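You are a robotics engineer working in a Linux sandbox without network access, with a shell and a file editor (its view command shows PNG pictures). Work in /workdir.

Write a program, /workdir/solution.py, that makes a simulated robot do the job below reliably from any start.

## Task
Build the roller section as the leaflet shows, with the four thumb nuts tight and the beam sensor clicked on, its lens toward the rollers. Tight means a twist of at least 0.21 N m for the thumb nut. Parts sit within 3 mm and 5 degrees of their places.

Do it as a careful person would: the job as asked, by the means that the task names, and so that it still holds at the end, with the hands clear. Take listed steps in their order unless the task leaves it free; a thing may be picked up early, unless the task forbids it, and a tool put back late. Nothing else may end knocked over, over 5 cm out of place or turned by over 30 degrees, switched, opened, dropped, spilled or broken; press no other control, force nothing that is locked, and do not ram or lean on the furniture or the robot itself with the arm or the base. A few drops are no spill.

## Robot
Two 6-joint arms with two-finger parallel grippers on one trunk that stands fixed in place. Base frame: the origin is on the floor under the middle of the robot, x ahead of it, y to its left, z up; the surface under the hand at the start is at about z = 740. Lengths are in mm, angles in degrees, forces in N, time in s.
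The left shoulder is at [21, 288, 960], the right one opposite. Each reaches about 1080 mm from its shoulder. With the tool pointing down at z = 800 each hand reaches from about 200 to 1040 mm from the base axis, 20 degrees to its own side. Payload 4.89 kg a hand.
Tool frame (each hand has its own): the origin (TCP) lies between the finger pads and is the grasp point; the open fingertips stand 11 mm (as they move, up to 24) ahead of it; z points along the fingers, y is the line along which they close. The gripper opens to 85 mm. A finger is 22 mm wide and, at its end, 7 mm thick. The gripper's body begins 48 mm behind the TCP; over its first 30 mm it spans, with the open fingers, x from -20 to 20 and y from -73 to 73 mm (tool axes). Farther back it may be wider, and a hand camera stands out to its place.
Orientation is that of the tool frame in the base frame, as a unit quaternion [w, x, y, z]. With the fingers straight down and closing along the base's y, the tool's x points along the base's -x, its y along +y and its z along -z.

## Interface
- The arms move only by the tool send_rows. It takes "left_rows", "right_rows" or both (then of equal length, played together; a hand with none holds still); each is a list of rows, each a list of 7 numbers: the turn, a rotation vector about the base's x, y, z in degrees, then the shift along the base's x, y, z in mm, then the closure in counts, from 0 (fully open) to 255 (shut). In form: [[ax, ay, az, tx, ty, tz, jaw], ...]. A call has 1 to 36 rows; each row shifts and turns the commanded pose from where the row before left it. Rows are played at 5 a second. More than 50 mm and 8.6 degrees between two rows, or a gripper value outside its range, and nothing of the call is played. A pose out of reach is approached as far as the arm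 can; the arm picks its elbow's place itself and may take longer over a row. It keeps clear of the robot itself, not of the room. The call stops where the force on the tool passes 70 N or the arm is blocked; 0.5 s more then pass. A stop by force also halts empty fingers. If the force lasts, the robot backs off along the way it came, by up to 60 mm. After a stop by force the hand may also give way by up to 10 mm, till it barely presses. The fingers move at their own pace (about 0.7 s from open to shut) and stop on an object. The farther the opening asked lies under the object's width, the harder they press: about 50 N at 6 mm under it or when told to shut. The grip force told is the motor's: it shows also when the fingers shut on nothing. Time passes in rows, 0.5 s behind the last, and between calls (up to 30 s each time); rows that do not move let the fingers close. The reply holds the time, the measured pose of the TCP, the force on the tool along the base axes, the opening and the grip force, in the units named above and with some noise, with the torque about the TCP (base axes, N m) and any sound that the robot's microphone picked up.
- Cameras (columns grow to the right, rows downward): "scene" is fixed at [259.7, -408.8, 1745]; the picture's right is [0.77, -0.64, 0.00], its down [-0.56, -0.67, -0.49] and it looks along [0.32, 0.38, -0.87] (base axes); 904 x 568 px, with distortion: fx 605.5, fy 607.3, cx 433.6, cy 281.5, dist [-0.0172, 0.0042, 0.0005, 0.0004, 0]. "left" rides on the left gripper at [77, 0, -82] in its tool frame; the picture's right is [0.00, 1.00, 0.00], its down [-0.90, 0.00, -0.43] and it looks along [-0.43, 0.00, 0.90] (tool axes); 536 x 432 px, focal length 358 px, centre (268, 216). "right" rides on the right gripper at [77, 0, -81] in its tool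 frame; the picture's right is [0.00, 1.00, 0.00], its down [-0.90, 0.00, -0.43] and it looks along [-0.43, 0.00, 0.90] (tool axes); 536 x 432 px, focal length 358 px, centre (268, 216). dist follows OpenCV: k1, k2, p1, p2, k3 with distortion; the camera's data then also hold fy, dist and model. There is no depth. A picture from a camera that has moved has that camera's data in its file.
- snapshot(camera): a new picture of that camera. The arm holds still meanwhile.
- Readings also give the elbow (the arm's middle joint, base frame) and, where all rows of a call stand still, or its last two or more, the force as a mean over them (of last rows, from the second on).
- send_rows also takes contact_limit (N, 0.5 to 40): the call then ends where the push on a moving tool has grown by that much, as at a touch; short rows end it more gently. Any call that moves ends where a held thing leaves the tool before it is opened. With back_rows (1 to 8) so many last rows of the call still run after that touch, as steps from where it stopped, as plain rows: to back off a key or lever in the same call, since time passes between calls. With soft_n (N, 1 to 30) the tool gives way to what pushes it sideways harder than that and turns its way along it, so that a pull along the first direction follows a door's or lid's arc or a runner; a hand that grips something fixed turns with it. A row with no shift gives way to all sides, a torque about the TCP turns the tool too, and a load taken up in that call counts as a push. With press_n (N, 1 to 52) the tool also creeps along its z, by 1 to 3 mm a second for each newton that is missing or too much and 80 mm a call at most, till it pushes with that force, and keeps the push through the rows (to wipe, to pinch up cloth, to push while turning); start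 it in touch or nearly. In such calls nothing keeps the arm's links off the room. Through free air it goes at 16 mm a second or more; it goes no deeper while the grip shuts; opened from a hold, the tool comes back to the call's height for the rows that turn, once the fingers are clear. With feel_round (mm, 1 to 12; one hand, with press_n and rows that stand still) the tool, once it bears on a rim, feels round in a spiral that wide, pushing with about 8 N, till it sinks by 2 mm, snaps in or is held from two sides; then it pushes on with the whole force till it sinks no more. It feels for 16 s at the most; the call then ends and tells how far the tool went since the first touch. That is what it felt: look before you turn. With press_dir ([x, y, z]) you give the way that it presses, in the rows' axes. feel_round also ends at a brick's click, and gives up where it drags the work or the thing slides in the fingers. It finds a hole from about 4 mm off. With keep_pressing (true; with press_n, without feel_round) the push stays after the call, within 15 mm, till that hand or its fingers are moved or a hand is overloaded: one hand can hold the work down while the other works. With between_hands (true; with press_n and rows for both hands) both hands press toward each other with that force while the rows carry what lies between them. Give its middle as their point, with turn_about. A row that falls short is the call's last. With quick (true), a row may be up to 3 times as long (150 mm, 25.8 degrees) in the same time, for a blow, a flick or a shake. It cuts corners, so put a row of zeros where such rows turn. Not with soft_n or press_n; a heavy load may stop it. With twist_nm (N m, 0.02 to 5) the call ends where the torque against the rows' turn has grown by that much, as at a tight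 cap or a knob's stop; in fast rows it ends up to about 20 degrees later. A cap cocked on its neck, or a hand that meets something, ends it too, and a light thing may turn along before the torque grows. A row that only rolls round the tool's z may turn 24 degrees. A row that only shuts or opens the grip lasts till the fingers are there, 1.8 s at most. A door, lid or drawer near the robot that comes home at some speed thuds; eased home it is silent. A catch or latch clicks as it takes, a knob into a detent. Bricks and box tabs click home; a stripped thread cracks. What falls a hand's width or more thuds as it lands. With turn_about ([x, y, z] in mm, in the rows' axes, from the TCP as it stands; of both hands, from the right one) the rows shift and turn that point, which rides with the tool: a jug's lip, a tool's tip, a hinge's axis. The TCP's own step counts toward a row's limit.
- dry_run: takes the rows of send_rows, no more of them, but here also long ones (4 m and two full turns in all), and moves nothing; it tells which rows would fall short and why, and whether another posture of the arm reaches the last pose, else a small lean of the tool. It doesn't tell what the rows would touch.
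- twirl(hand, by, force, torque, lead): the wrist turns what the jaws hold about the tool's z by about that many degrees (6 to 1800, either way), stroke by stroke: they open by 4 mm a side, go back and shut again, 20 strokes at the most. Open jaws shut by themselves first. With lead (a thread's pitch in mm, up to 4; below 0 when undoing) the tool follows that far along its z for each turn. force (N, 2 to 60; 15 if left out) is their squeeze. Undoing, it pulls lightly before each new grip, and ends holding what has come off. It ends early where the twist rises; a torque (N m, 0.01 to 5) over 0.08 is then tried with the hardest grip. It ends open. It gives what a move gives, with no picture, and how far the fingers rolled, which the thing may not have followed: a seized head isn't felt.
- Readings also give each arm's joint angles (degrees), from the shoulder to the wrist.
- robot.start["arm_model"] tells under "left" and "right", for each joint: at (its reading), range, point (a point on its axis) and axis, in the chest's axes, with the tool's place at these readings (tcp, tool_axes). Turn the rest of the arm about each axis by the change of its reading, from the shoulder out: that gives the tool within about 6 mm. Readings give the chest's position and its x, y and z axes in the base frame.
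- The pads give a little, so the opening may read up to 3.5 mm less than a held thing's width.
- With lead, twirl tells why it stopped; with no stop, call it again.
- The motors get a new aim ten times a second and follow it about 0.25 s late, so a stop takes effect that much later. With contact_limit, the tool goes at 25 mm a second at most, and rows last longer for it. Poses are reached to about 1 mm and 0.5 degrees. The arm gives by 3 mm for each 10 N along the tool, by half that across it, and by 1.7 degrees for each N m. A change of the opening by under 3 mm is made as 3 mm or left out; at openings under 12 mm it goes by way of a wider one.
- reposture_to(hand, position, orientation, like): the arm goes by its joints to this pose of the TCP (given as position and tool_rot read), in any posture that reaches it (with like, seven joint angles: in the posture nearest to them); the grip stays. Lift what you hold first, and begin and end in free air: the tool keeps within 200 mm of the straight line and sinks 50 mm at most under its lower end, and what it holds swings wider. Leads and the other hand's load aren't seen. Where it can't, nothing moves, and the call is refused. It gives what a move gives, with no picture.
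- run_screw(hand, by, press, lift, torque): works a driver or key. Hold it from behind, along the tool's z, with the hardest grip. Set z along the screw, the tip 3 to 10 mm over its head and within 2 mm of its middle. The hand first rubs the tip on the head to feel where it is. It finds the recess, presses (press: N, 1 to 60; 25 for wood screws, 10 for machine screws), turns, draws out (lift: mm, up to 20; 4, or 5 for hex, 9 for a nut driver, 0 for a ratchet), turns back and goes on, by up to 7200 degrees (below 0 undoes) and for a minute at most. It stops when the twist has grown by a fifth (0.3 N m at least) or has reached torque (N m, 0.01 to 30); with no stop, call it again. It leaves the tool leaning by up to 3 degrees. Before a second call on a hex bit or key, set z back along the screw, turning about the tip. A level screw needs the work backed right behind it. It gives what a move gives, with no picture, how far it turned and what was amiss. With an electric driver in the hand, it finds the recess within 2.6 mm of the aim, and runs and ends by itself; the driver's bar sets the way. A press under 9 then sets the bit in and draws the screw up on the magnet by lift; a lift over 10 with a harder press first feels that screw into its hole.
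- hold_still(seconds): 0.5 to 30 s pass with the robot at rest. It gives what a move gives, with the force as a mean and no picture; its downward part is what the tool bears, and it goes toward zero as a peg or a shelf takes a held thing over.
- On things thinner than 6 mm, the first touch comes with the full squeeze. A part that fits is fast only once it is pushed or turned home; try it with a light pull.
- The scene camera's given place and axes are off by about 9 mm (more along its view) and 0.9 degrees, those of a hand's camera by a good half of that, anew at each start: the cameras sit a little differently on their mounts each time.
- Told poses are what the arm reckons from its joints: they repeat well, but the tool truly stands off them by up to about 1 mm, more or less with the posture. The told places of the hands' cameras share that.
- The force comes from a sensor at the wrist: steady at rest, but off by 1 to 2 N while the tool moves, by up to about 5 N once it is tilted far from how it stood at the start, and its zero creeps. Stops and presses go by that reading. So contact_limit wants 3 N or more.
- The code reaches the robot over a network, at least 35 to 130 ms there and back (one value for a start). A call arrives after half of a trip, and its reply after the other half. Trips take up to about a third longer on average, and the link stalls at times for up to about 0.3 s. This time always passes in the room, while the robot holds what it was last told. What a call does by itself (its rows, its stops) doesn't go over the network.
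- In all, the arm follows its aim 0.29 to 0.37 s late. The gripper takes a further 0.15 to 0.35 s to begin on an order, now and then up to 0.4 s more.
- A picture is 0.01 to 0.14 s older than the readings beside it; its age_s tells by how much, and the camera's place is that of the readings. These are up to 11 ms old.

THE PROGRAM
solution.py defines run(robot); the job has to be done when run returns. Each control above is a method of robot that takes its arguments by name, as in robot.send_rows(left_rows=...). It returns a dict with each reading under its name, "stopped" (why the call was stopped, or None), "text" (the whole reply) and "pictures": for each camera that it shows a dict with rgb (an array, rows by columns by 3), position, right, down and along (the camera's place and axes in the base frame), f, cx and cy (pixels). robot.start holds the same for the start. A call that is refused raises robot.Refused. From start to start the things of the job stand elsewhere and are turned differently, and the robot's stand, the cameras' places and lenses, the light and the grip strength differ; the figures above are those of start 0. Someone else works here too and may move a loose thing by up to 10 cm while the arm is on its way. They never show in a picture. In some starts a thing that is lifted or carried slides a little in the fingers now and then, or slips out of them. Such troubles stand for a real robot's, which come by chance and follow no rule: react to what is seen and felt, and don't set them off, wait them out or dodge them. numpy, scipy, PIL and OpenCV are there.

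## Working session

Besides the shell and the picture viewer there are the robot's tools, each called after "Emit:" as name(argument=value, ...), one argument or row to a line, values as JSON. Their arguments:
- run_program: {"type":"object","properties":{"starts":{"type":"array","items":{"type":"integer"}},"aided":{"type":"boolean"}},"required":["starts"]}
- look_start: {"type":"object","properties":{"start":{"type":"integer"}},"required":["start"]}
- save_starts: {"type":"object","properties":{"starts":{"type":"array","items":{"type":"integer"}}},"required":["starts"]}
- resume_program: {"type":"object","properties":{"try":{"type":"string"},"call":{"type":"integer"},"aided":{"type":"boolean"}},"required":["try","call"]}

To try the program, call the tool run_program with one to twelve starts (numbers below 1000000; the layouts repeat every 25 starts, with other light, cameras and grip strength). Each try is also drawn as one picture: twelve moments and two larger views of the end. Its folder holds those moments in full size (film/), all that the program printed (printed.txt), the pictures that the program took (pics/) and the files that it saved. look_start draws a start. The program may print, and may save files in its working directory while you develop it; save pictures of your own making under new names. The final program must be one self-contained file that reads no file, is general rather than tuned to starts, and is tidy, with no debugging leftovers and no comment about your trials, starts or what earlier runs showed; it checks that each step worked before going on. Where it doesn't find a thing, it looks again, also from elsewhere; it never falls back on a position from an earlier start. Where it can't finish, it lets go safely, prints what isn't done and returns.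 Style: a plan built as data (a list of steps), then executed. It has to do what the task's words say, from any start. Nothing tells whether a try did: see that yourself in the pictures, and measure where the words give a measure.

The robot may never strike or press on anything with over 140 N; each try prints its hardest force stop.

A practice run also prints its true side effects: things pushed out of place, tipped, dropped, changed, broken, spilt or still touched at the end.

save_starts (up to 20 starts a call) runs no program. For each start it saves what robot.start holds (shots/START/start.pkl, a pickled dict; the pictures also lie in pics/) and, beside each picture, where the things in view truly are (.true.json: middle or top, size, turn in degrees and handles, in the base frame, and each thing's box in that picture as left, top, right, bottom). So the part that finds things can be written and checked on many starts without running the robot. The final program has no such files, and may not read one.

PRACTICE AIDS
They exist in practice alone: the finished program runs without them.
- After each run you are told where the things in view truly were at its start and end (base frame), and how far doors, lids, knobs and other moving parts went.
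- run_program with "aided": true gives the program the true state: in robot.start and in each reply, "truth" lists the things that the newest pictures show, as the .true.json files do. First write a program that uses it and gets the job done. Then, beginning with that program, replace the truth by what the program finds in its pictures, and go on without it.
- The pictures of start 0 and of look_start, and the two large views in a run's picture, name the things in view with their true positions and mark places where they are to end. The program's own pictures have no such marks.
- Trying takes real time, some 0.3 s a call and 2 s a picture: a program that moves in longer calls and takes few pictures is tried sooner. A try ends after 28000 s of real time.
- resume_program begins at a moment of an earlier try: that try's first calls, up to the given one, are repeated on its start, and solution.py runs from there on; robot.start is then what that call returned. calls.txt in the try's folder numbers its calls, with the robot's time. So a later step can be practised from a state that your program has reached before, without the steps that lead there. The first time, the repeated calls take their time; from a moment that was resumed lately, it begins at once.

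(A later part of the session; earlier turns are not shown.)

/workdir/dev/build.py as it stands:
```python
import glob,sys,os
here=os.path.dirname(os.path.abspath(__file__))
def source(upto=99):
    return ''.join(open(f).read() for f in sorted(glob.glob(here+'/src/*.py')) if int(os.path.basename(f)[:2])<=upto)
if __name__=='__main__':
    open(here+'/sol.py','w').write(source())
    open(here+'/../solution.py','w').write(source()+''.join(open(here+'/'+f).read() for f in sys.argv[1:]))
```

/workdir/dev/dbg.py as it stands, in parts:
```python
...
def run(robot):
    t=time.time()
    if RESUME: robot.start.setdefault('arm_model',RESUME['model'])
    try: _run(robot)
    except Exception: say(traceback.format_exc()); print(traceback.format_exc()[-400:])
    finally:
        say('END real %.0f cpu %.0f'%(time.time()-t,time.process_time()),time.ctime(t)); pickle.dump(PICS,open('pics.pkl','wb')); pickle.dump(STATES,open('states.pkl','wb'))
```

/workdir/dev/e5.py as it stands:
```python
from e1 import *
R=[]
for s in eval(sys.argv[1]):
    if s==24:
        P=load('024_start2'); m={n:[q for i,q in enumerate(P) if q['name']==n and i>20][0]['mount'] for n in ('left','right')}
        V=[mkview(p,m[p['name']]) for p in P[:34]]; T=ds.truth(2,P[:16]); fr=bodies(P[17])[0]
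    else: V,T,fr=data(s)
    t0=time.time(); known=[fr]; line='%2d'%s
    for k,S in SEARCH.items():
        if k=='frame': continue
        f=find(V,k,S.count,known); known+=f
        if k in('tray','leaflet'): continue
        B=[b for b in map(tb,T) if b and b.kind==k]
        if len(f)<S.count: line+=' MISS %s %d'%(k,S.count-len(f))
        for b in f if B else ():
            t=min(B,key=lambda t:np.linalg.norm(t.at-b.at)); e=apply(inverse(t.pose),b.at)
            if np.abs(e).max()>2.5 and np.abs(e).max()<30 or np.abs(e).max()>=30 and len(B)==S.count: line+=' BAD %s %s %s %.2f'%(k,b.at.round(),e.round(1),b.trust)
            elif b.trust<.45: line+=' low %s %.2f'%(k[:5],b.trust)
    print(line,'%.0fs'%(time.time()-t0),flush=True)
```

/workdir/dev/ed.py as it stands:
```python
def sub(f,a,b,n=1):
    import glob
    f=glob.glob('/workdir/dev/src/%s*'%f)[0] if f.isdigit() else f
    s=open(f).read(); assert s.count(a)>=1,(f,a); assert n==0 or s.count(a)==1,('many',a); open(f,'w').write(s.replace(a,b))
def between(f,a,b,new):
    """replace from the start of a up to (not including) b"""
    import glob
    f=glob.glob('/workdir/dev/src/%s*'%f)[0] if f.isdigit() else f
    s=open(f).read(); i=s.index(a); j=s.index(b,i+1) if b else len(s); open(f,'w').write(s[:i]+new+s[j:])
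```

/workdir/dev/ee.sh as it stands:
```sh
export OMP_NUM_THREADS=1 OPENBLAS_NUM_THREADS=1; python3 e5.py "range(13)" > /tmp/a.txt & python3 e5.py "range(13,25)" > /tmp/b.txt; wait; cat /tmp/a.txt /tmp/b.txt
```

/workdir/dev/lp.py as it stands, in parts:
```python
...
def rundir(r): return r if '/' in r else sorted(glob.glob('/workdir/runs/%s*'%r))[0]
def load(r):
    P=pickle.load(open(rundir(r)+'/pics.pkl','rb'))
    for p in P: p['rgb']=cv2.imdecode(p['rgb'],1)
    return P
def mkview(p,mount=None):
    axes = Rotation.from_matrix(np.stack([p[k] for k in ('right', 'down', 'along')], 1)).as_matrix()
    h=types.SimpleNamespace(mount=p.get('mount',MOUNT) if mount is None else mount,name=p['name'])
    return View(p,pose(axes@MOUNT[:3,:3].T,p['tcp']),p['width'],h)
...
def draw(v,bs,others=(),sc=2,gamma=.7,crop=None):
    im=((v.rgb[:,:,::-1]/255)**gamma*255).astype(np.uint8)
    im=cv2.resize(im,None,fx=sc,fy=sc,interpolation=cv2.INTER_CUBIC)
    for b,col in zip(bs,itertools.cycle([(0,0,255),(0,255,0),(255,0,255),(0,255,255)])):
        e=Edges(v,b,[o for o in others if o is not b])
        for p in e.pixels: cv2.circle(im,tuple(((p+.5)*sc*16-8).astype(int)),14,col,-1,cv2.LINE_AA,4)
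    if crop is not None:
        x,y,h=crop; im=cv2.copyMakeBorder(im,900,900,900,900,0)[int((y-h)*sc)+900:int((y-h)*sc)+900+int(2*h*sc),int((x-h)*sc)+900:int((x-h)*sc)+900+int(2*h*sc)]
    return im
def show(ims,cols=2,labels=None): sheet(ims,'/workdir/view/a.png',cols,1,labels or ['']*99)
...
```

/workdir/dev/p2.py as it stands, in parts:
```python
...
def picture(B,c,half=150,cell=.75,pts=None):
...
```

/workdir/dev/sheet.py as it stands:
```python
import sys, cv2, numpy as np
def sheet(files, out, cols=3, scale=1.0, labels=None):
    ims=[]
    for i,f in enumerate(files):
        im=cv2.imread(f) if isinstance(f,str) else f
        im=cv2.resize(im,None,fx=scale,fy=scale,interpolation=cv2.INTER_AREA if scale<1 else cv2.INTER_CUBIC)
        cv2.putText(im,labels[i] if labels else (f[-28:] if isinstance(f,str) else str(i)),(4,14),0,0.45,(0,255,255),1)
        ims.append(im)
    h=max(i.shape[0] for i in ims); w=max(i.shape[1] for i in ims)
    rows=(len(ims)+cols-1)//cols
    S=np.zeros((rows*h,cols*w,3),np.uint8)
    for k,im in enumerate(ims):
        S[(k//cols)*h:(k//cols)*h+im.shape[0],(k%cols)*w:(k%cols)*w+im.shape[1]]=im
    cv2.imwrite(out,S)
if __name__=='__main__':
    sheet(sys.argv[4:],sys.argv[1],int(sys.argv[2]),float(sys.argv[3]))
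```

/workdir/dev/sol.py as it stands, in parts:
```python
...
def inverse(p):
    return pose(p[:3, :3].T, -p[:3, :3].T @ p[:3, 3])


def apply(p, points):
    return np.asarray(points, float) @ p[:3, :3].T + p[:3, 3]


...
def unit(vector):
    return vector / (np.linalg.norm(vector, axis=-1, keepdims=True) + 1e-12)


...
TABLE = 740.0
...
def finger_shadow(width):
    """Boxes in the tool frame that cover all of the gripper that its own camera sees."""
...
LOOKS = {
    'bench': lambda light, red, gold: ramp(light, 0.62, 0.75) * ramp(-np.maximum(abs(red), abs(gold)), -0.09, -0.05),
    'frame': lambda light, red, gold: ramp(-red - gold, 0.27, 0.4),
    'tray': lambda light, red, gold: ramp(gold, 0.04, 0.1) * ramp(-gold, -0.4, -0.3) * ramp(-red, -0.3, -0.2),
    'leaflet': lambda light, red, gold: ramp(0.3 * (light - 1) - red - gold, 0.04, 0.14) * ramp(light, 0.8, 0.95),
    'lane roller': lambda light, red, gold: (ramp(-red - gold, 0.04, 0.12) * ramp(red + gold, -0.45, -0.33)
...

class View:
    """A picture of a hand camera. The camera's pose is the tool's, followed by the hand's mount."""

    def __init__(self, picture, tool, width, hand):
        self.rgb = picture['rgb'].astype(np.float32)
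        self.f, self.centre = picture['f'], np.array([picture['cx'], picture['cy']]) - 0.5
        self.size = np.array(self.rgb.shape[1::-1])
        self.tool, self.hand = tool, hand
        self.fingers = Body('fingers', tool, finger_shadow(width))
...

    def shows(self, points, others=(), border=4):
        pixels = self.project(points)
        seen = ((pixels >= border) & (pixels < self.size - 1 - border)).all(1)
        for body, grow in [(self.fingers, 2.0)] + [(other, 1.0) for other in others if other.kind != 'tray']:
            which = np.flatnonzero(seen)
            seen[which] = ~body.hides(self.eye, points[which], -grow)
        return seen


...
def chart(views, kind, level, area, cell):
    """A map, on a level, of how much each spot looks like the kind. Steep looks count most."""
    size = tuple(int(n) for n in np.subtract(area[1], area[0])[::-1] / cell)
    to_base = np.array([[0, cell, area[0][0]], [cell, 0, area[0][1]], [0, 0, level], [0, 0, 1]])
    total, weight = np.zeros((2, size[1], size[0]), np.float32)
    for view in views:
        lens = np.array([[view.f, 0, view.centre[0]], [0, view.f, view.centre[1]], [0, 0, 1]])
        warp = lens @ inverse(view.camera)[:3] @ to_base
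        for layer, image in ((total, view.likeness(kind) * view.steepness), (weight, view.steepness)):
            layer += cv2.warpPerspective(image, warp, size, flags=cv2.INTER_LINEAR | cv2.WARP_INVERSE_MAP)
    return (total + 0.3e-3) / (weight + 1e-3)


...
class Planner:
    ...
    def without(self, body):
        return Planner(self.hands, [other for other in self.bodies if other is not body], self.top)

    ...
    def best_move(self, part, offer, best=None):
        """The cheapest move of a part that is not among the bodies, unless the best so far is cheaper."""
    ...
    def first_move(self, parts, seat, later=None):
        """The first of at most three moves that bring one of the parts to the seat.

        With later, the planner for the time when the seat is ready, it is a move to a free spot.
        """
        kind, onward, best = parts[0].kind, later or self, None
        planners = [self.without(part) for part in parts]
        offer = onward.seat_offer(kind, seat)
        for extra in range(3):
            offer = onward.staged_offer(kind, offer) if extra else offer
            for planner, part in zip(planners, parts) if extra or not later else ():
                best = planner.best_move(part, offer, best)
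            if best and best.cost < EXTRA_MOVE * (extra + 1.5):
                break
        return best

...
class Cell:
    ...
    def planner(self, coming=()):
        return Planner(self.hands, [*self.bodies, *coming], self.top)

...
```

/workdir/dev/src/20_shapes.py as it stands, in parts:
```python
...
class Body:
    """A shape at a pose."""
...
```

View /workdir/view/a.png

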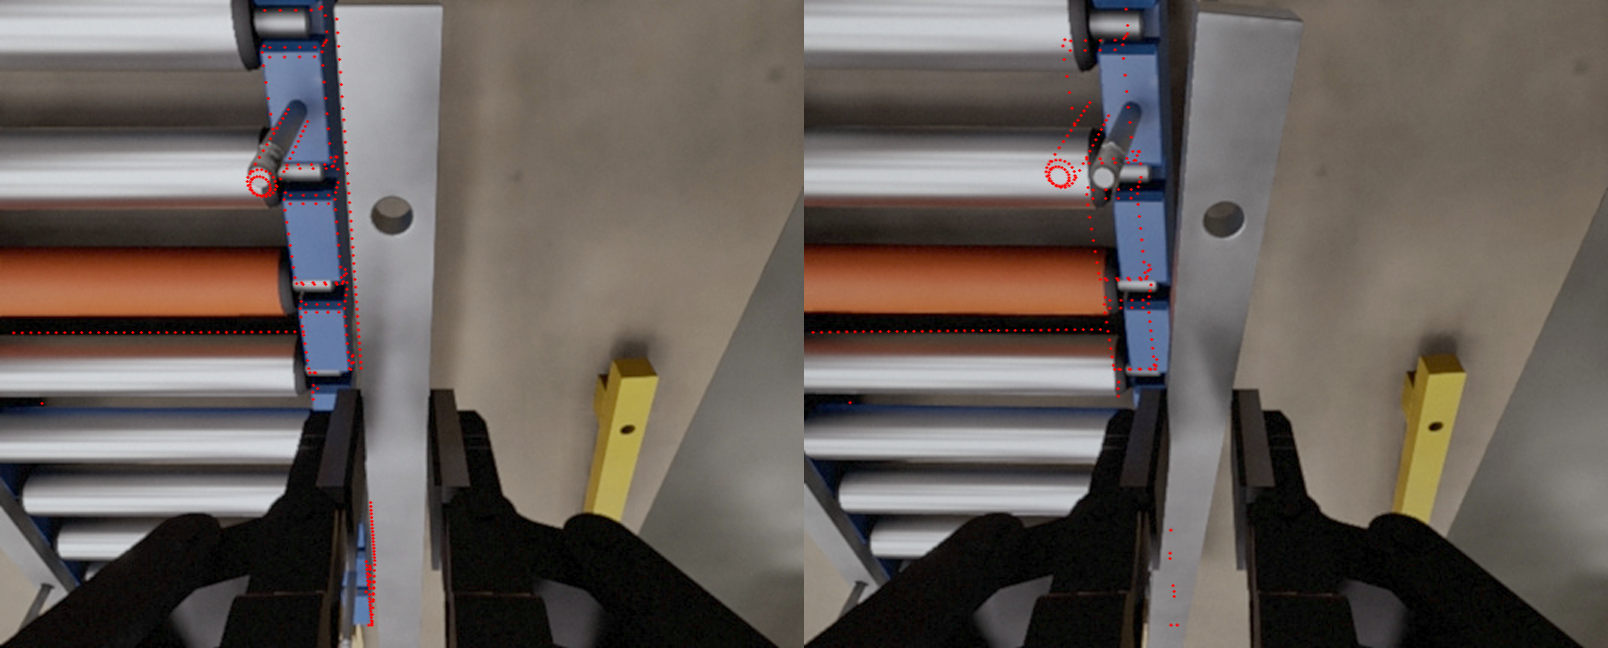

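```bash
cd /workdir/dev; for r in ../runs/02[1-5]_start*; do [ -f $r/log.txt ] && grep -B14 MISS $r/log.txt | grep 'MISS\|lower\|settle\|inhand' | tr '\n' ' ' | sed 's/MISS/MISS\n/g' | sed "s|^|$(basename $r) |" | cut -c1-220; done; echo; cat ../runs/02[45]_start*/log.txt | grep '^ settle' | awk '{n[$4]++; s[$4]+=$2} END{for(k in n) print k,n[k],s[k]/n[k]}'
```

```text
024_start1  inhand [ 0.19  0.03 -0.45 -0.02 -0.22  0.11] 1.81  settle 0.74 in 4  lower 0.6 [0.7  0.03]  lower 17.0 [ 1.2  -0.36]  MISS
024_start1  
024_start3  inhand [-0.33 -0.18  0.55  0.03  0.18 -0.28] 1.77  settle 0.89 in 3  lower 0.1 [0.6 0. ]  lower 36.2 [2.3  0.05]  MISS
024_start3  
025_start10  inhand [ 0.17  0.07 -3.76 -0.01  3.19 -0.01] 1.14  settle 0.92 in 3  lower 0.3 [-0.5  -0.12]  lower 36.8 [3.1 0. ]  MISS
025_start10   inhand [ 0.08  0.15 -3.95 -0.02  3.08  0.03] 1.41  settle 0.90 in 3  lower 0.6 [-0.2  0. ]  lower 36.3 [ 1.1 -0.1]  MISS
025_start10   inhand [ 0.01  0.42 -4.47 -0.05  3.75  0.29] 1.42  settle 0.54 in 1  lower -0.4 [-0.5   0.03]  lower 19.9 [ 1.9  -0.02]  MISS
025_start10   lower 0.2 [0. 0.]  inhand [-0.05  0.05 -0.06 -0.04 -0.16 -0.13] 1.81  settle 0.55 in 1  lower 0.3 [-0.1  -0.06]  lower 23.3 [1.3  0.14]  MISS
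025_start10   inhand [-0.22  0.07  0.2  -0.05  0.31 -0.08] 1.81  settle 1.26 in 4  lower -0.1 [ 0.6  -0.08]  lower 29.2 [1.2  0.04]  MISS
025_start10   inhand [-0.19  0.1   0.55 -0.06  0.15 -0.07] 1.80  settle 0.92 in 3  lower 0.0 [0.3  0.01]  lower 18.5 [ 1.3  -0.37]  MISS
025_start10   inhand [-0.26  0.05  1.27 -0.03 -1.43 -0.14] 1.81  settle 0.49 in 3  lower 5.4 [ 1.7  -0.21]  MISS
025_start10   inhand [-0.2   0.09  1.96 -0.06 -1.67 -0.05] 1.80  settle 0.45 in 1  lower 1.5 [ 3.7  -0.56]  MISS
025_start10   inhand [-0.19  0.11  2.22 -0.07 -1.83 -0.  ] 1.80  settle 0.44 in 2  lower 1.8 [ 3.8  -0.61]  MISS
025_start10   inhand [ 0.1   0.15  1.12 -0.09  0.27  0.02] 1.81  settle 0.64 in 2  lower 4.8 [10.1   0.19]  MISS
025_start10   lower -0.0 [0.1  0.05]  inhand [-0.25  0.03  0.81 -0.02 -0.14 -0.09] 1.84  settle 0.46 in 1  lower 0.3 [ 0.1 -0. ]  lower 17.7 [ 0.5 -0.3]  MISS
025_start10   inhand [-0.27  0.02  1.86 -0.01 -1.88 -0.15] 1.84  settle 0.41 in 2  lower 0.0 [ 0.7  -0.08]  lower 28.2 [0.5  0.14]  MISS
025_start10   inhand [-0.19  0.03  2.81 -0.01 -2.23 -0.09] 1.84  settle 0.40 in 0  lower 0.3 [ 0.4  -0.01]  lower 28.8 [1.5  0.19]  MISS
025_start10  
025_start16  inhand [-0.25  0.24  0.56 -0.02  0.17  0.47] 1.64  settle 0.73 in 2  lower 0.3 [0.4  0.03]  lower 36.7 [ 1.7  -0.12]  MISS
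025_start16   inhand [ 0.42  0.17 -0.76 -0.01  0.82  0.53] 1.64  settle 0.38 in 1  lower 0.2 [-0.4  -0.02]  lower 36.3 [ 2.8  -0.11]  MISS
025_start16  
025_start17  inhand [ 0.45 -0.07  0.29  0.01 -0.1   0.03] 1.55  settle 1.01 in 4  lower -0.2 [0.5  0.05]  lower 19.2 [ 2.2  -0.41]  MISS
025_start17  
025_start7  settle 0.80 in 0  lower 0.4 [-0.3   0.07]  inhand [ 0.48  0.13  1.89 -0.   -0.54  0.08] 0.77  settle 0.71 in 1  lower 3.6 [ 4.7 -0.4]  MISS
025_start7   inhand [ 1.92  0.23  3.69  0.   -4.28  0.33] 0.92  settle 0.22 in 1  lower 4.5 [ 0.9  -0.05]  MISS
025_start7   inhand [ 0.24  0.09 -1.4  -0.01  0.62 -0.01] 1.82  settle 0.62 in 2  lower -0.1 [ 0.1  -0.05]  lower 36.0 [1.2  0.07]  MISS
025_start7   inhand [-0.   -0.06 -1.19  0.04  0.49 -0.07] 1.81  settle 0.43 in 2  lower -0.0 [ 0.   -0.06]  lower 22.7 [-1.3  -0.13]  MISS
025_start7  

0 219 0.515068
1 90 0.521889
2 28 0.5525
3 12 0.69
4 4 0.9825
```

```bash
cd /workdir/dev; ./lg 025_start10 'slot 8' | grep -v 'settle\|orient' | cut -c1-150 | awk '/STEP.*far keeper/{q=1} /STEP.*near keeper/{q=0} !q' | uniq | head -120
```

```text
STEP #121 lane roller in slot 8
FOUND #144 10 short [] frame [725.51 -24.77 739.94] -90.0 low []
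STEP #144 lane roller in slot 8
FOUND #166 10 short [] frame [725.73 -24.85 739.79] -90.0 low []
STEP #166 lane roller in slot 8
MOVE #166 t397 lane roller [ 620. -199.  754.] -> [ 726. -172.  776.] seat right 30/0 roll-0 cost14 pk8.3 o41 pl1.8 o29
 sight [-0.68 -0.19 -1.07 -0.    0.53 -0.47] 0.50
 lower 0.2 [ 0. -0.]
 inhand [-0.03  0.19 -0.27  0.   -0.3  -0.07] 1.38
 frame [ 0.17 -0.22 -0.02  0.    0.   -0.03] 0.7714202404022217
 lower 0.2 [-0.8  -0.04]
 lower 1.5 [2.3  0.02]
 lies 1 True 0.61
STEP #180 brake roller in slot 6
MOVE #180 t446 brake roller [ 760. -334.  764.] -> [725. -88. 776.] seat right 20/0 roll-0 cost4 pk0.4 o41 pl1.9 o29
 sight [-0.3   0.76  0.21 -0.   -0.27 -0.02] 0.59
 lower -0.1 [-0.3   0.07]
 inhand [-0.72  0.17  0.04 -0.    0.33 -0.29] 1.46
 frame [ 0.15  0.16  0.01 -0.01 -0.   -0.07] 0.7415386438369751
 lower 0.6 [ 0.5 -0. ]
 lower 0.7 [ 0.2  -0.14]
 lies 1 True 0.95
STEP #210 near keeper bar
MOVE #210 t513 keeper bar [576. 152. 744.] -> [641. -25. 790.] seat left 67/12 roll-0 cost5 pk0.4 o32 pl1.8 o27
 sight [-0.63  1.27  0.03 -0.   -0.   -0.14] 0.78
 lower 0.3 [0.6  0.02]
! carry the keeper bar is not between the fingers
FOUND #240 10 short [] frame [725.85 -24.95 739.87] -90.03 low []
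STEP #240 near keeper bar
MOVE #240 t568 keeper bar [576. 153. 744.] -> [641. -25. 790.] seat left 67/12 roll-0 cost5 pk0.4 o32 pl1.8 o27
 sight [-0.38  1.31  0.04 -0.   -0.   -0.09] 0.77
 lower 0.3 [-0.4  -0.16]
 inhand [ 0.17  0.07 -3.76 -0.01  3.19 -0.01] 1.14
 frame [-0.44 -0.75  0.03 -0.    0.    0.06] 0.6149837374687195
 lower 0.3 [-0.5  -0.12]
 lower 36.8 [3.1 0. ]
 MISS
 inhand [ 0.08  0.15 -3.95 -0.02  3.08  0.03] 1.41
 frame [-0.29  0.02  0.01  0.   -0.01  0.07] 0.6385735273361206
 lower 0.6 [-0.2  0. ]
 lower 36.3 [ 1.1 -0.1]
 MISS
 inhand [ 0.01  0.42 -4.47 -0.05  3.75  0.29] 1.42
 frame [-0.16 -0.17 -0.01  0.   -0.    0.04] 0.6786066293716431
 lower -0.4 [-0.5   0.03]
 lower 19.9 [ 1.9  -0.02]
 MISS
 inhand [ 0.21  0.41 -2.18 -0.04  1.3  -0.  ] 1.19
 frame [-0.19  0.13 -0.04  0.   -0.01  0.02] 0.6818862557411194
 lower -0.6 [ 0.5  -0.04]
 lower 0.0 [8.4  0.08]
 lies 1 True 0.91
STEP #278 far guide rail
MOVE #278 t641 guide rail [ 512. -183.  754.] -> [809. -24. 808.] seat right 53/0 roll-0 cost4 pk0.4 o32 pl0.4 o27
 sight [ 0.11  0.3   0.   -0.   -0.   -0.01] 0.84
 lower 0.2 [0. 0.]
 inhand [-0.05  0.05 -0.06 -0.04 -0.16 -0.13] 1.81
 frame [ 0.89  0.12 -0.06  0.   -0.    0.01] 0.6250242590904236
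 lower 0.3 [-0.1  -0.06]
 lower 23.3 [1.3  0.14]
 MISS
 inhand [-0.37 -0.07 -3.13  0.04  2.95 -0.49] 1.81
 frame [ 0.33  0.1   0.03 -0.    0.   -0.1 ] 0.7720168828964233
 lower 0.2 [0.4  0.06]
 lower -0.5 [4.8  0.01]
 lies 1 True 1.00
STEP #302 near guide rail
MOVE #302 t686 guide rail [498. 164. 754.] -> [641. -25. 808.] seat left 53/0 roll0 cost3 pk0.4 o32 pl0.6 o27
 sight [-0.54 -0.05  0.06  0.   -0.    0.04] 0.83
 lower 0.4 [ 0.4 -0. ]
 inhand [-0.22  0.07  0.2  -0.05  0.31 -0.08] 1.81
 frame [-0.34  0.33 -0.04 -0.    0.    0.  ] 0.5358063578605652
 lower -0.1 [ 0.6  -0.08]
 lower 29.2 [1.2  0.04]
 MISS
 inhand [-0.19  0.1   0.55 -0.06  0.15 -0.07] 1.80
 frame [ 0.2   0.31 -0.03 -0.    0.    0.03] 0.5622644424438477
 lower 0.0 [0.3  0.01]
 lower 18.5 [ 1.3  -0.37]
 MISS
 inhand [-0.26  0.05  1.27 -0.03 -1.43 -0.14] 1.81
 frame [-0.35  0.28 -0.05  0.    0.    0.02] 0.5711737871170044
 lower 5.4 [ 1.7  -0.21]
 MISS
 inhand [-0.2   0.09  1.96 -0.06 -1.67 -0.05] 1.80
 frame [-0.04  0.1  -0.04  0.    0.    0.05] 0.6275364756584167
 lower 1.5 [ 3.7  -0.56]
 MISS
 inhand [-0.19  0.11  2.22 -0.07 -1.83 -0.  ] 1.80
 frame [ 0.04  0.16 -0.04  0.    0.    0.04] 0.5897248983383179
 lower 1.8 [ 3.8  -0.61]
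 MISS
 inhand [ 0.1   0.15  1.12 -0.09  0.27  0.02] 1.81
 frame [ 0.12  0.05 -0.02  0.    0.    0.03] 0.5993850827217102
 lower 4.8 [10.1   0.19]
 MISS
 inhand [ 0.48  0.01 -2.   -0.01  2.49 -0.25] 1.74
 lower 2.0 [3.4  0.16]
! carry the guide rail does not go into its place
FOUND #379 10 short [] frame [726.02 -24.95 739.58] -89.97 low []
STEP #379 near guide rail
MOVE #379 t817 guide rail [670. 546. 754.] -> [641. -25. 807.] seat left 67/0 roll-0 cost5 pk0.1 o32 pl0.5 o27
 sight [ 0.28 -0.56  0.04  0.    0.    0.12] 0.86
 lower -0.0 [0.1  0.05]
 inhand [-0.25  0.03  0.81 -0.02 -0.14 -0.09] 1.84
 frame [ 0.17 -0.05 -0.01  0.    0.    0.03] 0.4553214907646179
 lower 0.3 [ 0.1 -0. ]
 lower 17.7 [ 0.5 -0.3]
 MISS
 inhand [-0.27  0.02  1.86 -0.01 -1.88 -0.15] 1.84
 frame [ 0.04 -0.13 -0.01  0.    0.    0.03] 0.4314999282360077
 lower 0.0 [ 0.7  -0.08]
 lower 28.2 [0.5  0.14]
 MISS
 inhand [-0.19  0.03  2.81 -0.01 -2.23 -0.09] 1.84
 frame [-0.19 -0.05  0.    0.   -0.    0.  ] 0.45264431834220886
 lower 0.3 [ 0.4  -0.01]
 lower 28.8 [1.5  0.19]
 MISS
 inhand [-0.17  0.05  3.44 -0.02 -2.43 -0.07] 1.84
```

```bash
cd /workdir/dev; cat > miss.py <<'E'
import re,glob,sys,numpy as np
np.set_printoptions(precision=2, suppress=True, linewidth=200)
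def g(l,k): return np.array(eval(re.search(k+r' (\[[^\]]*\])',l).group(1)))
for f in sorted(glob.glob('../runs/%s/log.txt'%sys.argv[1])):
    L=open(f).read().split('\n'); kind=''
    for i,l in enumerate(L):
        if l.startswith('MOVE'): kind=l.split()[3]; mv=l
        if kind in('keeper','guide') and "'contact_limit': 12" in l and i>3 and L[i-1].startswith(' lower') and "'contact_limit': 12" in L[i-2]:
            pre=[x for x in L[:i-2] if x.startswith('  #') and '->' in x][-1]
            F0,T0=g(pre,'F'),g(pre,'T')
            print(f.split('/')[2][:11].ljust(11),kind[:4],mv.split()[-8][0],l.split()[0].ljust(5),'mouth dF',g(L[i-2],'F')-F0,'dTz %.2f'%(g(L[i-2],'T')-T0)[2],'dxy',(g(L[i-2],'->')-g(pre,'->'))[:2],'| end',L[i+1].split()[1],g(l,'F')-F0,g(l,'T')-T0,(g(l,'->')-g(pre,'->'))[:2])
E
python3 miss.py '02[45]_*' | sed 's/  */ /g' | cut -c5-
```

```text
start1 keep r #161 mouth dF [0.5 0.6 0.7] dTz 0.03 dxy [-0.1 0.2] | end -0.1 [-0.5 0.2 7.2] [0.18 0.21 0.05] [0.4 0.2]
start1 keep l #178 mouth dF [-0.9 0.5 0. ] dTz -0.04 dxy [ 0. -0.1] | end 0.3 [-1.3 1.2 7.5] [-0.1 0.03 -0.02] [ 0.2 -0.3]
start1 guid r #197 mouth dF [-0.5 0.1 0.7] dTz 0.00 dxy [0.2 0.4] | end 17.0 [-0.1 0.1 1.9] [ 0.33 -0.04 0.01] [ 0.4 -0.8]
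start1 guid r #204 mouth dF [-0.5 -0.4 0.1] dTz 0.00 dxy [-0.2 0. ] | end -1.1 [-1.1 0.9 5.9] [-0.35 0.03 -0.06] [0.1 0.3]
start1 guid l #221 mouth dF [-0.4 0. 0. ] dTz 0.02 dxy [ 0. -0.1] | end -0.2 [-2.3 1.2 5.9] [-0.07 -0.01 -0.01] [ 0.3 -0.4]
start3 keep l #216 mouth dF [ 0.1 -0.1 0.6] dTz -0.01 dxy [0. 1.] | end 36.2 [-0.9 -0.6 2.9] [ 0.05 -0.03 0.02] [0.1 0.3]
start3 keep l #223 mouth dF [0. 0.1 0.6] dTz 0.00 dxy [ 0.2 -0.3] | end 0.2 [-1.6 0.7 6.9] [-0.13 0.01 -0.02] [ 0.5 -0.2]
start3 keep r #239 mouth dF [ 0.3 0.3 -0.4] dTz 0.04 dxy [-0.5 -0.1] | end 0.3 [-0.4 -0.1 8.2] [0.01 0.17 0.08] [-0.1 -0.2]
start3 guid l #257 mouth dF [-0.2 -0.4 0.3] dTz 0.03 dxy [0. 0.2] | end -0.1 [-0.4 0.1 4.5] [0.11 0.07 0.03] [0.1 0.3]
start3 guid l #273 mouth dF [-0.2 0. 0.7] dTz 0.00 dxy [0. 0.1] | end -0.2 [-0.9 0.3 4.1] [ 0.03 0.05 -0.01] [0.4 0.2]
start4 keep r #162 mouth dF [-0.2 -0.1 0.8] dTz -0.01 dxy [ 0.2 -0.3] | end 0.2 [-0.5 -0.1 6.9] [ 0.08 0.1 -0.01] [ 0.5 -0.2]
start4 keep r #177 mouth dF [-0.1 -0.6 0.1] dTz 0.00 dxy [0.6 0.1] | end -0.2 [-0.3 0.2 6.6] [0.08 0.13 0.01] [0.5 0.3]
start4 guid r #191 mouth dF [ 0. -0.1 0.6] dTz 0.02 dxy [-0.1 0.2] | end -0.1 [-1.8 -0.2 7. ] [-0.03 -0.03 0. ] [0.3 0. ]
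start4 guid l #208 mouth dF [-0.3 0.6 0.6] dTz -0.01 dxy [0.2 0. ] | end -0.5 [-2.1 0.7 5.9] [ 0.03 -0.07 -0.01] [ 0.5 -0.1]
start10 keep r #207 mouth dF [ 0.1 -0.3 -0.1] dTz -0.01 dxy [-0.2 0. ] | end -0.2 [-0.2 -0.3 4. ] [0.16 0.12 0.02] [0. 0.]
start10 keep l #255 mouth dF [-0.3 0.6 -0.5] dTz 0.02 dxy [-0.3 -0.1] | end 36.8 [-0.6 -0.1 2.6] [-0.12 0.04 0.04] [-0.1 0. ]
start10 keep l #263 mouth dF [-0.6 -0.1 -0.2] dTz 0.02 dxy [ 0. -0.1] | end 36.3 [ 0.1 -0.4 0.9] [-0.1 0.06 -0.01] [-0.1 0. ]
start10 keep l #269 mouth dF [ 1.1 -0.2 -0.5] dTz -0.06 dxy [-0.4 -0.1] | end 19.9 [ 0.9 -1.5 1.4] [ 0.01 0.1 -0.02] [-0.3 0. ]
start10 keep l #275 mouth dF [-0.6 0.3 0.5] dTz 0.02 dxy [0.3 0.1] | end 0.0 [-1.4 0.4 8.9] [ 0.04 0.12 -0.02] [ 0.5 -0.2]
start10 guid r #291 mouth dF [ 0.7 -0.4 -0.1] dTz -0.02 dxy [0.2 0.2] | end 23.3 [-0.2 0.4 1.2] [-0.08 -0.05 0.04] [0.4 0.8]
start10 guid r #299 mouth dF [0. 0.4 0.4] dTz 0.03 dxy [ 0.4 -0.2] | end -0.5 [-1.7 0.1 5.2] [-0.07 0.03 -0.01] [ 0.2 -0.2]
start10 guid l #318 mouth dF [-0.3 0.6 0.6] dTz -0.06 dxy [0. 0.5] | end 29.2 [-0.3 0.7 1.8] [-0.04 0.02 -0.03] [0.2 0.5]
start10 guid l #326 mouth dF [-0.3 -0.1 0.3] dTz -0.03 dxy [ 0.2 -0.2] | end 18.5 [0.1 3.2 1.6] [-0.36 0.09 -0.02] [0.6 1.1]
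start10 guid l #392 mouth dF [-1. 0. 0.1] dTz -0.04 dxy [-0.3 0.2] | end 17.7 [-1. -0.1 0.6] [-0.3 -0.03 0.01] [0. 1.5]
start10 guid l #399 mouth dF [-0.7 0.4 0.7] dTz 0.00 dxy [-0.3 0.2] | end 28.2 [-1. 0.6 1.2] [ 0.06 -0.05 0.03] [-0.4 0.2]
start10 guid l #404 mouth dF [-1.5 0.1 0.4] dTz 0.00 dxy [-0.6 -0.1] | end 28.8 [-0.2 -0.6 1.9] [ 0.18 0.13 -0.01] [-0.4 -0.1]
start10 guid l #409 mouth dF [0.8 0.1 1.9] dTz 0.02 dxy [ 0.2 -0.1] | end 1.1 [-0.5 -0.6 8.3] [0.09 0.22 0.04] [ 0.2 -0.1]
start16 keep l #176 mouth dF [-0.1 2.8 0.4] dTz -0.02 dxy [0.3 0.6] | end 36.7 [0.2 0.6 2.1] [-0.09 0.06 0.02] [0.5 0.7]
start16 keep l #182 mouth dF [ 0.7 0. -0.4] dTz -0.03 dxy [-0.1 0. ] | end 36.3 [ 0.4 -0.2 2.4] [-0.13 0.09 -0.03] [0.1 0. ]
start16 keep l #190 mouth dF [-1. 0.6 -0.1] dTz 0.10 dxy [0.7 0. ] | end 0.1 [-1.2 -0.3 6.6] [0.07 0.02 0.02] [ 0.4 -0.3]
start16 keep r #205 mouth dF [ 0.6 -0.2 0.6] dTz 0.01 dxy [0.1 0.1] | end -0.6 [1. 0.6 4.7] [-0.14 0.08 0.01] [0.3 0. ]
start16 guid l #220 mouth dF [-0.2 -0.6 0.3] dTz 0.06 dxy [-0.4 0. ] | end 0.1 [-0.4 -1.4 7. ] [0.49 0.03 0.14] [-0.1 0.1]
start16 guid r #235 mouth dF [ 0.2 -0.2 -0.1] dTz 0.00 dxy [0.2 0. ] | end -0.7 [-0.8 0. 4.7] [-0.1 0.01 -0.02] [0.1 0. ]
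start17 keep l #200 mouth dF [ 0. -0.1 0.6] dTz 0.00 dxy [0. 0.] | end -1.0 [0.7 0.6 4.1] [-0.33 0.04 -0.03] [0.1 0.5]
start17 keep r #219 mouth dF [0.7 0.2 0.5] dTz 0.06 dxy [0.5 0. ] | end 19.2 [-0.4 -0.2 2.7] [0.36 0.06 0.07] [ 0.3 -0.2]
start19 keep l #166 mouth dF [-0.4 -0.2 -0.2] dTz 0.02 dxy [-0.2 -0.1] | end 0.1 [-1.8 0.1 6.4] [ 0.02 -0.01 0.03] [0. 0.]
start19 keep l #181 mouth dF [ 0.2 0.1 -0.3] dTz -0.02 dxy [0. 0.2] | end -0.4 [-0.9 -0.4 5.6] [0.13 0.05 0.01] [0.3 0. ]
start19 guid l #197 mouth dF [0. 0.4 0.1] dTz 0.02 dxy [0.1 0.1] | end -0.6 [-0.4 -0.5 4.6] [0.24 0.08 0.05] [0.4 0.1]
start19 guid l #212 mouth dF [0. 0. 0.] dTz 0.00 dxy [0. 0.3] | end 0.1 [-1.2 -0.8 6.9] [0.19 0.15 0.03] [-0.3 -0.4]
start7 keep l #262 mouth dF [ 0. -0.2 0.4] dTz 0.02 dxy [ 0.2 -0.5] | end 0.4 [-0.5 -0.3 6.1] [ 0.17 0.09 -0.03] [ 0.6 -0.4]
start7 keep l #278 mouth dF [-0.1 0.3 0.1] dTz 0.01 dxy [0.2 0.1] | end 36.0 [0.6 0. 1.3] [0.01 0.08 0.05] [0.1 0.1]
start7 keep l #284 mouth dF [ 0.2 0.1 -0.7] dTz 0.01 dxy [ 0.7 -0.5] | end -0.1 [-0.2 1.4 4.3] [-0.11 0.13 -0.01] [ 0.1 -0.1]
start7 guid l #299 mouth dF [0. 0. 0.] dTz 0.01 dxy [-0.1 0.1] | end 1.1 [-1. -0.2 6.8] [-0.45 0.07 -0.06] [0.4 0.1]
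start7 guid r #316 mouth dF [ 0. -0.6 0. ] dTz 0.01 dxy [-0.5 0.3] | end 22.7 [-0.2 0.4 -1.3] [ 0.19 -0.01 0.02] [-0.3 0.9]
start7 guid r #325 mouth dF [0.2 0.4 1.4] dTz -0.03 dxy [ 0.1 -0.1] | end 1.9 [ 0.6 -1.2 9.8] [ 0.44 0.24 -0.07] [ 1. -0.3]
```

```bash
cd /workdir/dev; ./lg 025_start10 'STEP.*far right thumb' | grep -v 'orient' | cut -c1-150 | uniq | head -50; grep -n 'heard\|left the tool' ../runs/025_start{7,10,16,19}/log.txt | sed 's/-> .* t / t /; s/F \[.*w / w /' | cut -c8-200; ./lg 025_start7 'slot 3' | awk '/slot 4/{exit} 1' | cut -c1-150
```

```text
STEP #477 far right thumb nut
MOVE #477 t1019 thumb nut [ 659. -468.  748.] -> [ 810. -151.  830.] seat right 0/0 roll-0 cost1 pk0.0 o42 pl0.0 o37
 sight [-0.27  0.59  0.02 -0.    0.   -6.45] 0.80
 settle 0.28 in 0
 lower 0.0 [ 0.5  -0.02]
! carry the right hand was stopped on its way: stopped in row 7 (right hand): the held thing left the tool; the commanded pose is now the measured one
FOUND #509 10 short ['thumb nut'] frame [725.46 -25.03 739.77] -89.93 low []
FOUND #547 28 short [] frame [725.46 -25.03 739.77] -89.93 low []
STEP #547 far right thumb nut
MOVE #547 t1142 thumb nut [ 709. -471.  748.] -> [ 810. -151.  830.] seat right 0/0 roll-0 cost1 pk0.1 o42 pl0.0 o37
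 sight [-0.   -0.17  0.   -0.    0.   -1.22] 0.50
 settle 0.17 in 0
 lower -0.0 [0.2  0.16]
 inhand [-0.25  0.11  0.05 -0.    0.   -0.  ] 0.82
 frame [ 0.06 -0.06 -0.03  0.    0.   -0.  ] 0.840053915977478
 settle 0.19 in 2
 lower -2.7 [0.3 0. ]
 lies 1 False 0.36
 lies 3 True 0.43
 stroke #567 right 0/0 270.0 1.9
 lower -0.8 [ 0.   -0.04]
! turn_once the nut is not between the fingers
 lower 98.4 [-5.1   0.01]
FOUND #596 10 short [] frame [725.58 -24.81 739.84] -89.87 low []
 stroke #596 right 0/0 270.0 2.8
 lower -0.1 [-0.2  -0.04]
FOUND #692 10 short [] frame [725.67 -24.88 739.87] -89.9 low []
 stroke #692 right 0/0 270.0 2.9
 lower 0.0 [ 0.5  -0.01]
FOUND #788 10 short [] frame [725.64 -24.76 739.89] -89.9 low []
 stroke #788 right 0/0 270.0 2.8
 lower -0.4 [ 0.8  -0.01]
FOUND #884 10 short [] frame [725.69 -24.81 739.97] -89.94 low []
 stroke #884 right 0/0 270.0 2.8
 lower -0.8 [0.4  0.01]
! turn_once the nut is not between the fingers
 lower 97.9 [-3.6   0.02]
END real 3841 cpu 268 Thu Dec 31 00:55:47 2026
/025_start7/log.txt:100:  #71 l 22 [   5.7   -5.4   95.9 -121.6 -269.5   17.4]   t 198.2  w the measured one
/025_start7/log.txt:101:! carry the left hand was stopped on its way: stopped in row 6 (left hand): the held thing left the tool; the commanded pose is now the measured one
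/025_start7/log.txt:138:  #101 l 3 [ 0.  0.  0.  0.  0. 25.]   t 270.4  w the measured one
/025_start7/log.txt:1058:  #775 l 8 [0. 0. 0. 0. 0. 0.] {'press_n': 32, 'press_dir': [0, 0, -1]}  t 1905.2  w 25.8 heard: snap
/025_start10/log.txt:329:  #217 l 3 [ 0.  0.  0.  0.  0. 25.]   t 529.8  w the measured one
/025_start10/log.txt:737:  #485 r 16 [  0.5  -0.1  12.1 151.3 316.7  92.9]   t 1037.1  w the measured one
/025_start10/log.txt:738:! carry the right hand was stopped on its way: stopped in row 7 (right hand): the held thing left the tool; the commanded pose is now the measured one
/025_start16/log.txt:1101:  #854 l 8 [0. 0. 0. 0. 0. 0.] {'press_n': 44, 'press_dir': [0, 0, -1]}  t 1834.1  w 26.0 heard: snap
/025_start19/log.txt:826:  #607 l 8 [0. 0. 0. 0. 0. 0.] {'press_n': 44, 'press_dir': [0, 0, -1]}  t 1459.7  w 26.0 heard: snap
STEP #64 lane roller in slot 3
MOVE #64 t182 lane roller [961. 328. 764.] -> [859.  83. 776.] seat left 20/0 roll-0 cost6 pk1.2 o41 pl3.0 o32
 sight [-0.49  0.76 -0.12  0.   -0.19  0.04] 0.66
 settle 0.33 in 0
 lower 0.3 [-0.1  -0.05]
! carry the left hand was stopped on its way: stopped in row 6 (left hand): the held thing left the tool; the commanded pose is now the measured one
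 orient 10 [180.   0.   0.] 0.00
FOUND #94 10 short [] frame [865.12  20.45 739.84] -85.28 low [('brake', np.float64(0.44))]
STEP #94 lane roller in slot 3
MOVE #94 t238 lane roller [964. 328. 764.] -> [860.  83. 776.] seat left 20/0 roll0 cost6 pk1.4 o41 pl3.0 o32
 sight [-0.03  0.67 -0.05 -0.   -0.32  0.05] 0.61
 settle 0.47 in 0
 lower -0.0 [0.3  0.01]
! carry the lane roller is not between the fingers
 orient 10 [180.  -0.   0.] 0.00
FOUND #124 10 short [] frame [864.99  20.49 739.83] -85.29 low []
STEP #124 lane roller in slot 3
MOVE #124 t308 lane roller [964. 330. 764.] -> [860.  83. 776.] seat left 30/0 roll-0 cost6 pk1.3 o41 pl3.0 o32
 sight [-0.44  0.5  -0.02  0.   -0.17 -0.07] 0.54
 settle 0.98 in 0
 lower -0.5 [0.5  0.01]
 inhand [ 0.26 -0.02  1.45 -0.   -0.1  -0.13] 1.54
 frame [ 0.36 -0.28  0.29 -0.01  0.01  0.05] 0.7983015179634094
 settle 0.46 in 1
 lower 0.6 [1.   0.05]
 lower 1.0 [2.2  0.11]
 lies 1 True 0.93
```

```bash
cd /workdir/dev; grep -n 'snap' ../runs/025_start10/log.txt | awk '{split($2,a,"#"); if(a[2]>547&&a[2]<570) print}'; cat > t2.py <<'E'
from lp import *
import re
P=load('025_start10'); ims=[]
I=[int(m.group(2)) for m in re.finditer(r'#(\d+) snap (\d+)',open(rundir('025_start10')+'/log.txt').read()) if 547<int(m.group(1))<570]
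for i in I:
    v=mkview(P[i]); ims.append(draw(v,[],(),.9,.7))
    print(i,[(t['centre'],t['yaw'],t['tilt']) for t in P[i]['truth'] if t['name'] in('thumb nut',)])
show(ims,3)
E
python3 t2.py
```

```text
808:  #549 snap 141 right
817:  #555 snap 142 right
827:  #561 snap 143 right
830:  #563 snap 144 right
832:  #565 snap 145 right
834:  #567 snap 146 right
141 [([804.0, 456.0, 748.0], 57.0, 0), ([507.0, -456.0, 748.0], 2.0, 0)]
142 [([804.0, 456.0, 748.0], 57.0, 0), ([507.0, -456.0, 748.0], 2.0, 0)]
143 [([804.0, 456.0, 748.0], 57.0, 0), ([507.0, -456.0, 748.0], 2.0, 0)]
144 [([804.0, 456.0, 748.0], 57.0, 0), ([507.0, -456.0, 748.0], 2.0, 0)]
145 [([804.0, 456.0, 748.0], 57.0, 0), ([507.0, -456.0, 748.0], 2.0, 0)]
146 [([804.0, 456.0, 748.0], 57.0, 0), ([809.0, 101.0, 830.0], -45.0, 0)]
```

View /workdir/view/a.png

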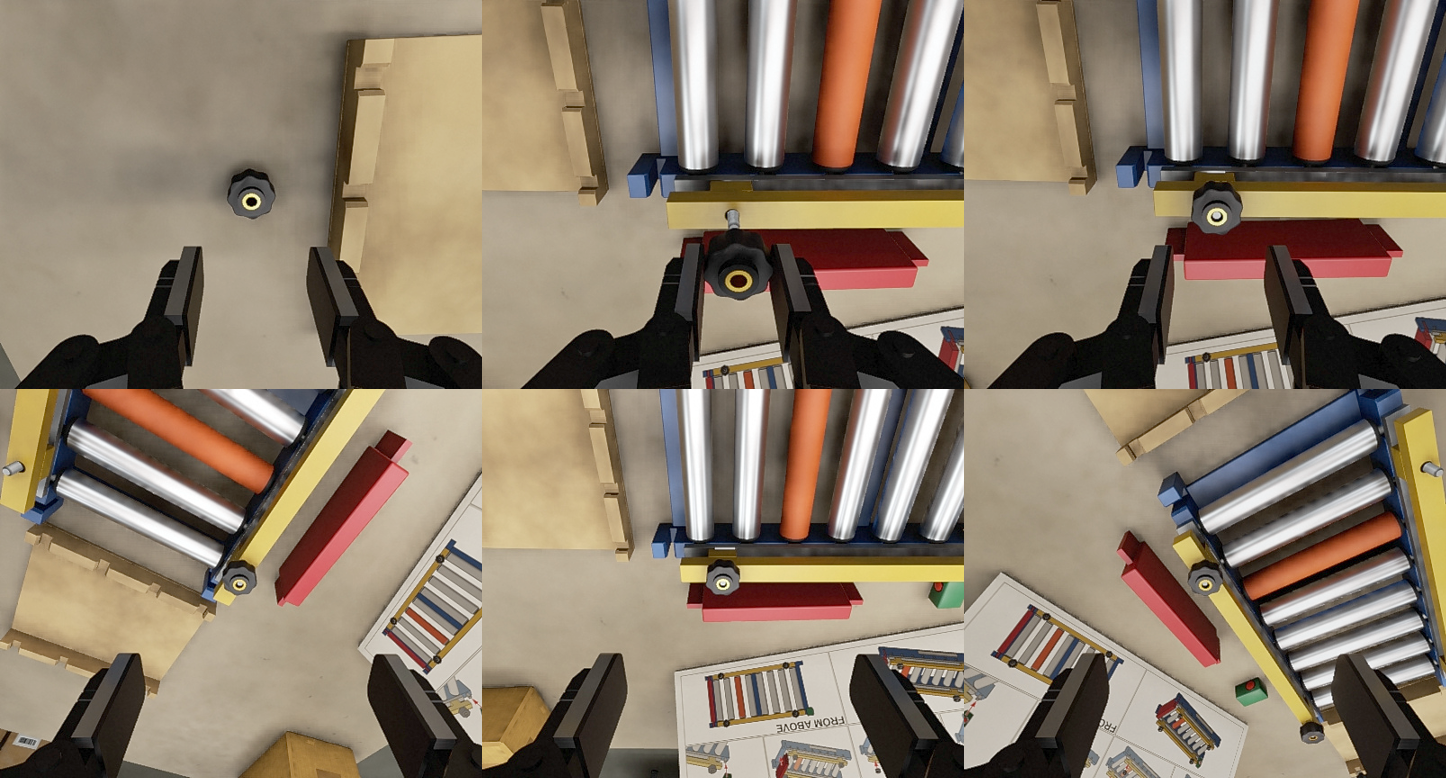

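```bash
cd /workdir/dev; python3 - <<'E'
from ed import *
between('30',"class View:","    def shows(self",'''def picture_layer(method):
    """A property that is kept for the few views used last, since it is as large as a picture."""
    return property(lru_cache(6)(method))


class View:
    """A picture of a hand camera. The camera's pose is the tool's, followed by the hand's mount."""

    def __init__(self, picture, tool, width, hand):
        self.rgb = picture['rgb']
        self.f, self.centre = picture['f'], np.array([picture['cx'], picture['cy']]) - 0.5
        self.size = np.array(self.rgb.shape[1::-1])
        self.tool, self.hand = tool, hand
        self.fingers = Body('fingers', tool, finger_shadow(width))

    @property
    def camera(self):
        return self.tool @ self.hand.mount

    @property
    def eye(self):
        return self.camera[:3, 3]

    def project(self, points):
        local = apply(inverse(self.camera), points)
        return self.f * local[..., :2] / np.maximum(local[..., 2:], 1.0) + self.centre

    def bench_spots(self):
        """Where the rays through the picture's blocks of 4 x 4 pixels meet the bench."""
        pixels = np.stack(np.meshgrid(*(np.arange(1.5, size, 4) for size in self.size)), -1)
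        rays = np.dstack([(pixels - self.centre) / self.f, np.ones(pixels.shape[:2])]) @ self.camera[:3, :3].T
        return self.eye + rays * ((TABLE - self.eye[2]) / np.minimum(rays[..., 2:], -1e-3))

    @cached_property
    def uncovered(self):
        """1 where the fingers are not in the way, else 0."""
        mask = np.ones(self.size[::-1], np.uint8)
        for solid in self.fingers.shape.solids:
            corners = self.project(apply(self.tool, solid.corners)).clip(-1e4, 1e4)
            cv2.fillConvexPoly(mask, cv2.convexHull(corners.astype(np.int32)), 0)
        return cv2.erode(mask, np.ones((13, 13), np.uint8))

    @cached_property
    def bench_colour(self):
        spots, colours = self.bench_spots(), self.smooth[2::4, 2::4]
        r, g, b = np.moveaxis(colours + 1, 2, 0)
        bench = (self.uncovered[2::4, 2::4] > 0) & (abs(spots[..., 0] - 820) < 320) & (abs(spots[..., 1]) < 620)
        beige = bench & (abs(r / g - 1.13) < 0.17) & (abs(b / g - 0.84) < 0.14) & (g > 60)
        return np.median(colours[beige if beige.sum() > 100 else g > 0], 0)

    def steepness(self):
        """A weight for each pixel that falls off quickly as its ray leaves the vertical."""
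        weights = unit(self.bench_spots() - self.eye)[..., 2].astype(np.float32) ** 12
        return cv2.resize(weights, tuple(self.size)) * self.uncovered

    @picture_layer
    def smooth(self):
        return cv2.GaussianBlur(self.rgb.astype(np.float32), (0, 0), 0.7)

    @picture_layer
    def tints(self):
        """Light, red over green and green over blue, all against the colour of the bench."""
        r, g, b = (layer / level for layer, level in zip(cv2.split(self.smooth), self.bench_colour))
        most = np.maximum(np.maximum(r, g), b) + 0.08
        return (r + g + b) / 3, (r - g) / most, (g - b) / most

    @picture_layer
    def grain(self):
        """The direction of the picture's edges, as cosine and sine of twice their angle; 0 where it is plain."""
        root = np.sqrt(self.smooth + 10)
        x, y = (cv2.Sobel(root, -1, *order, scale=1 / 8) for order in ((1, 0), (0, 1)))
        xx, xy, yy = (sum(cv2.split(a * b)) for a, b in ((x, x), (x, y), (y, y)))
        return np.dstack([xx - yy, 2 * xy]) / (xx + yy + 0.4)[..., None]

    @lru_cache(6)
    def likeness(self, kind):
        return cv2.morphologyEx(LOOKS[kind](*self.tints), cv2.MORPH_CLOSE, np.ones((3, 3), np.uint8))

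''')
sub('35',"        for layer, image in ((total, view.likeness(kind) * view.steepness), (weight, view.steepness)):","        steepness = view.steepness()\n        for layer, image in ((total, view.likeness(kind) * steepness), (weight, steepness)):")
sub('50',"        planners = [self.without(part) for part in parts]\n","")
sub('50',"""            for planner, part in zip(planners, parts) if extra or not later else ():
                best = planner.best_move(part, offer, best)""","""            for part in parts if extra or not later else ():
                best = self.without(part).best_move(part, offer, best)""")
sub('lp.py',"im=((v.rgb[:,:,::-1]/255)","im=((v.rgb[:,:,::-1]/255.)")
sub('dbg.py',"time.process_time()),time.ctime(t))","time.process_time()),time.ctime(t),'MB',__import__('resource').getrusage(0).ru_maxrss//1024)")
E
echo "import resource; print('MB',resource.getrusage(0).ru_maxrss//1024)" >> e5.py; time bash ee.sh; /usr/bin/env python3 -c "
import resource; exec(open('build.py').read().replace('__file__','\"build.py\"').split('if __name')[0]); exec(source()); print(resource.getrusage(0).ru_maxrss//1024)"
```

```text
 0 10s
 1 10s
 2 low keepe 0.39 MISS lane roller 1 17s
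 3 20s
 4 19s
 5 9s
 6 19s
 7 BAD lane roller [1051.  363.  757.] [-0.2 -2.3  5. ] 0.55 BAD lane roller [1082. -326.  758.] [-2.6 -2.9  5.8] 0.53 10s
 8 14s
 9 16s
10 low lane  0.44 16s
11 10s
12 10s
MB 203
13 10s
14 17s
15 9s
16 9s
17 low lane  0.40 15s
18 19s
19 low lane  0.44 low lane  0.40 17s
20 9s
21 low keepe 0.42 low lane  0.39 18s
22 18s
23 17s
24 20s
MB 368
88
real	3m0.776s
user	5m57.382s
sys	0m0.785s
```

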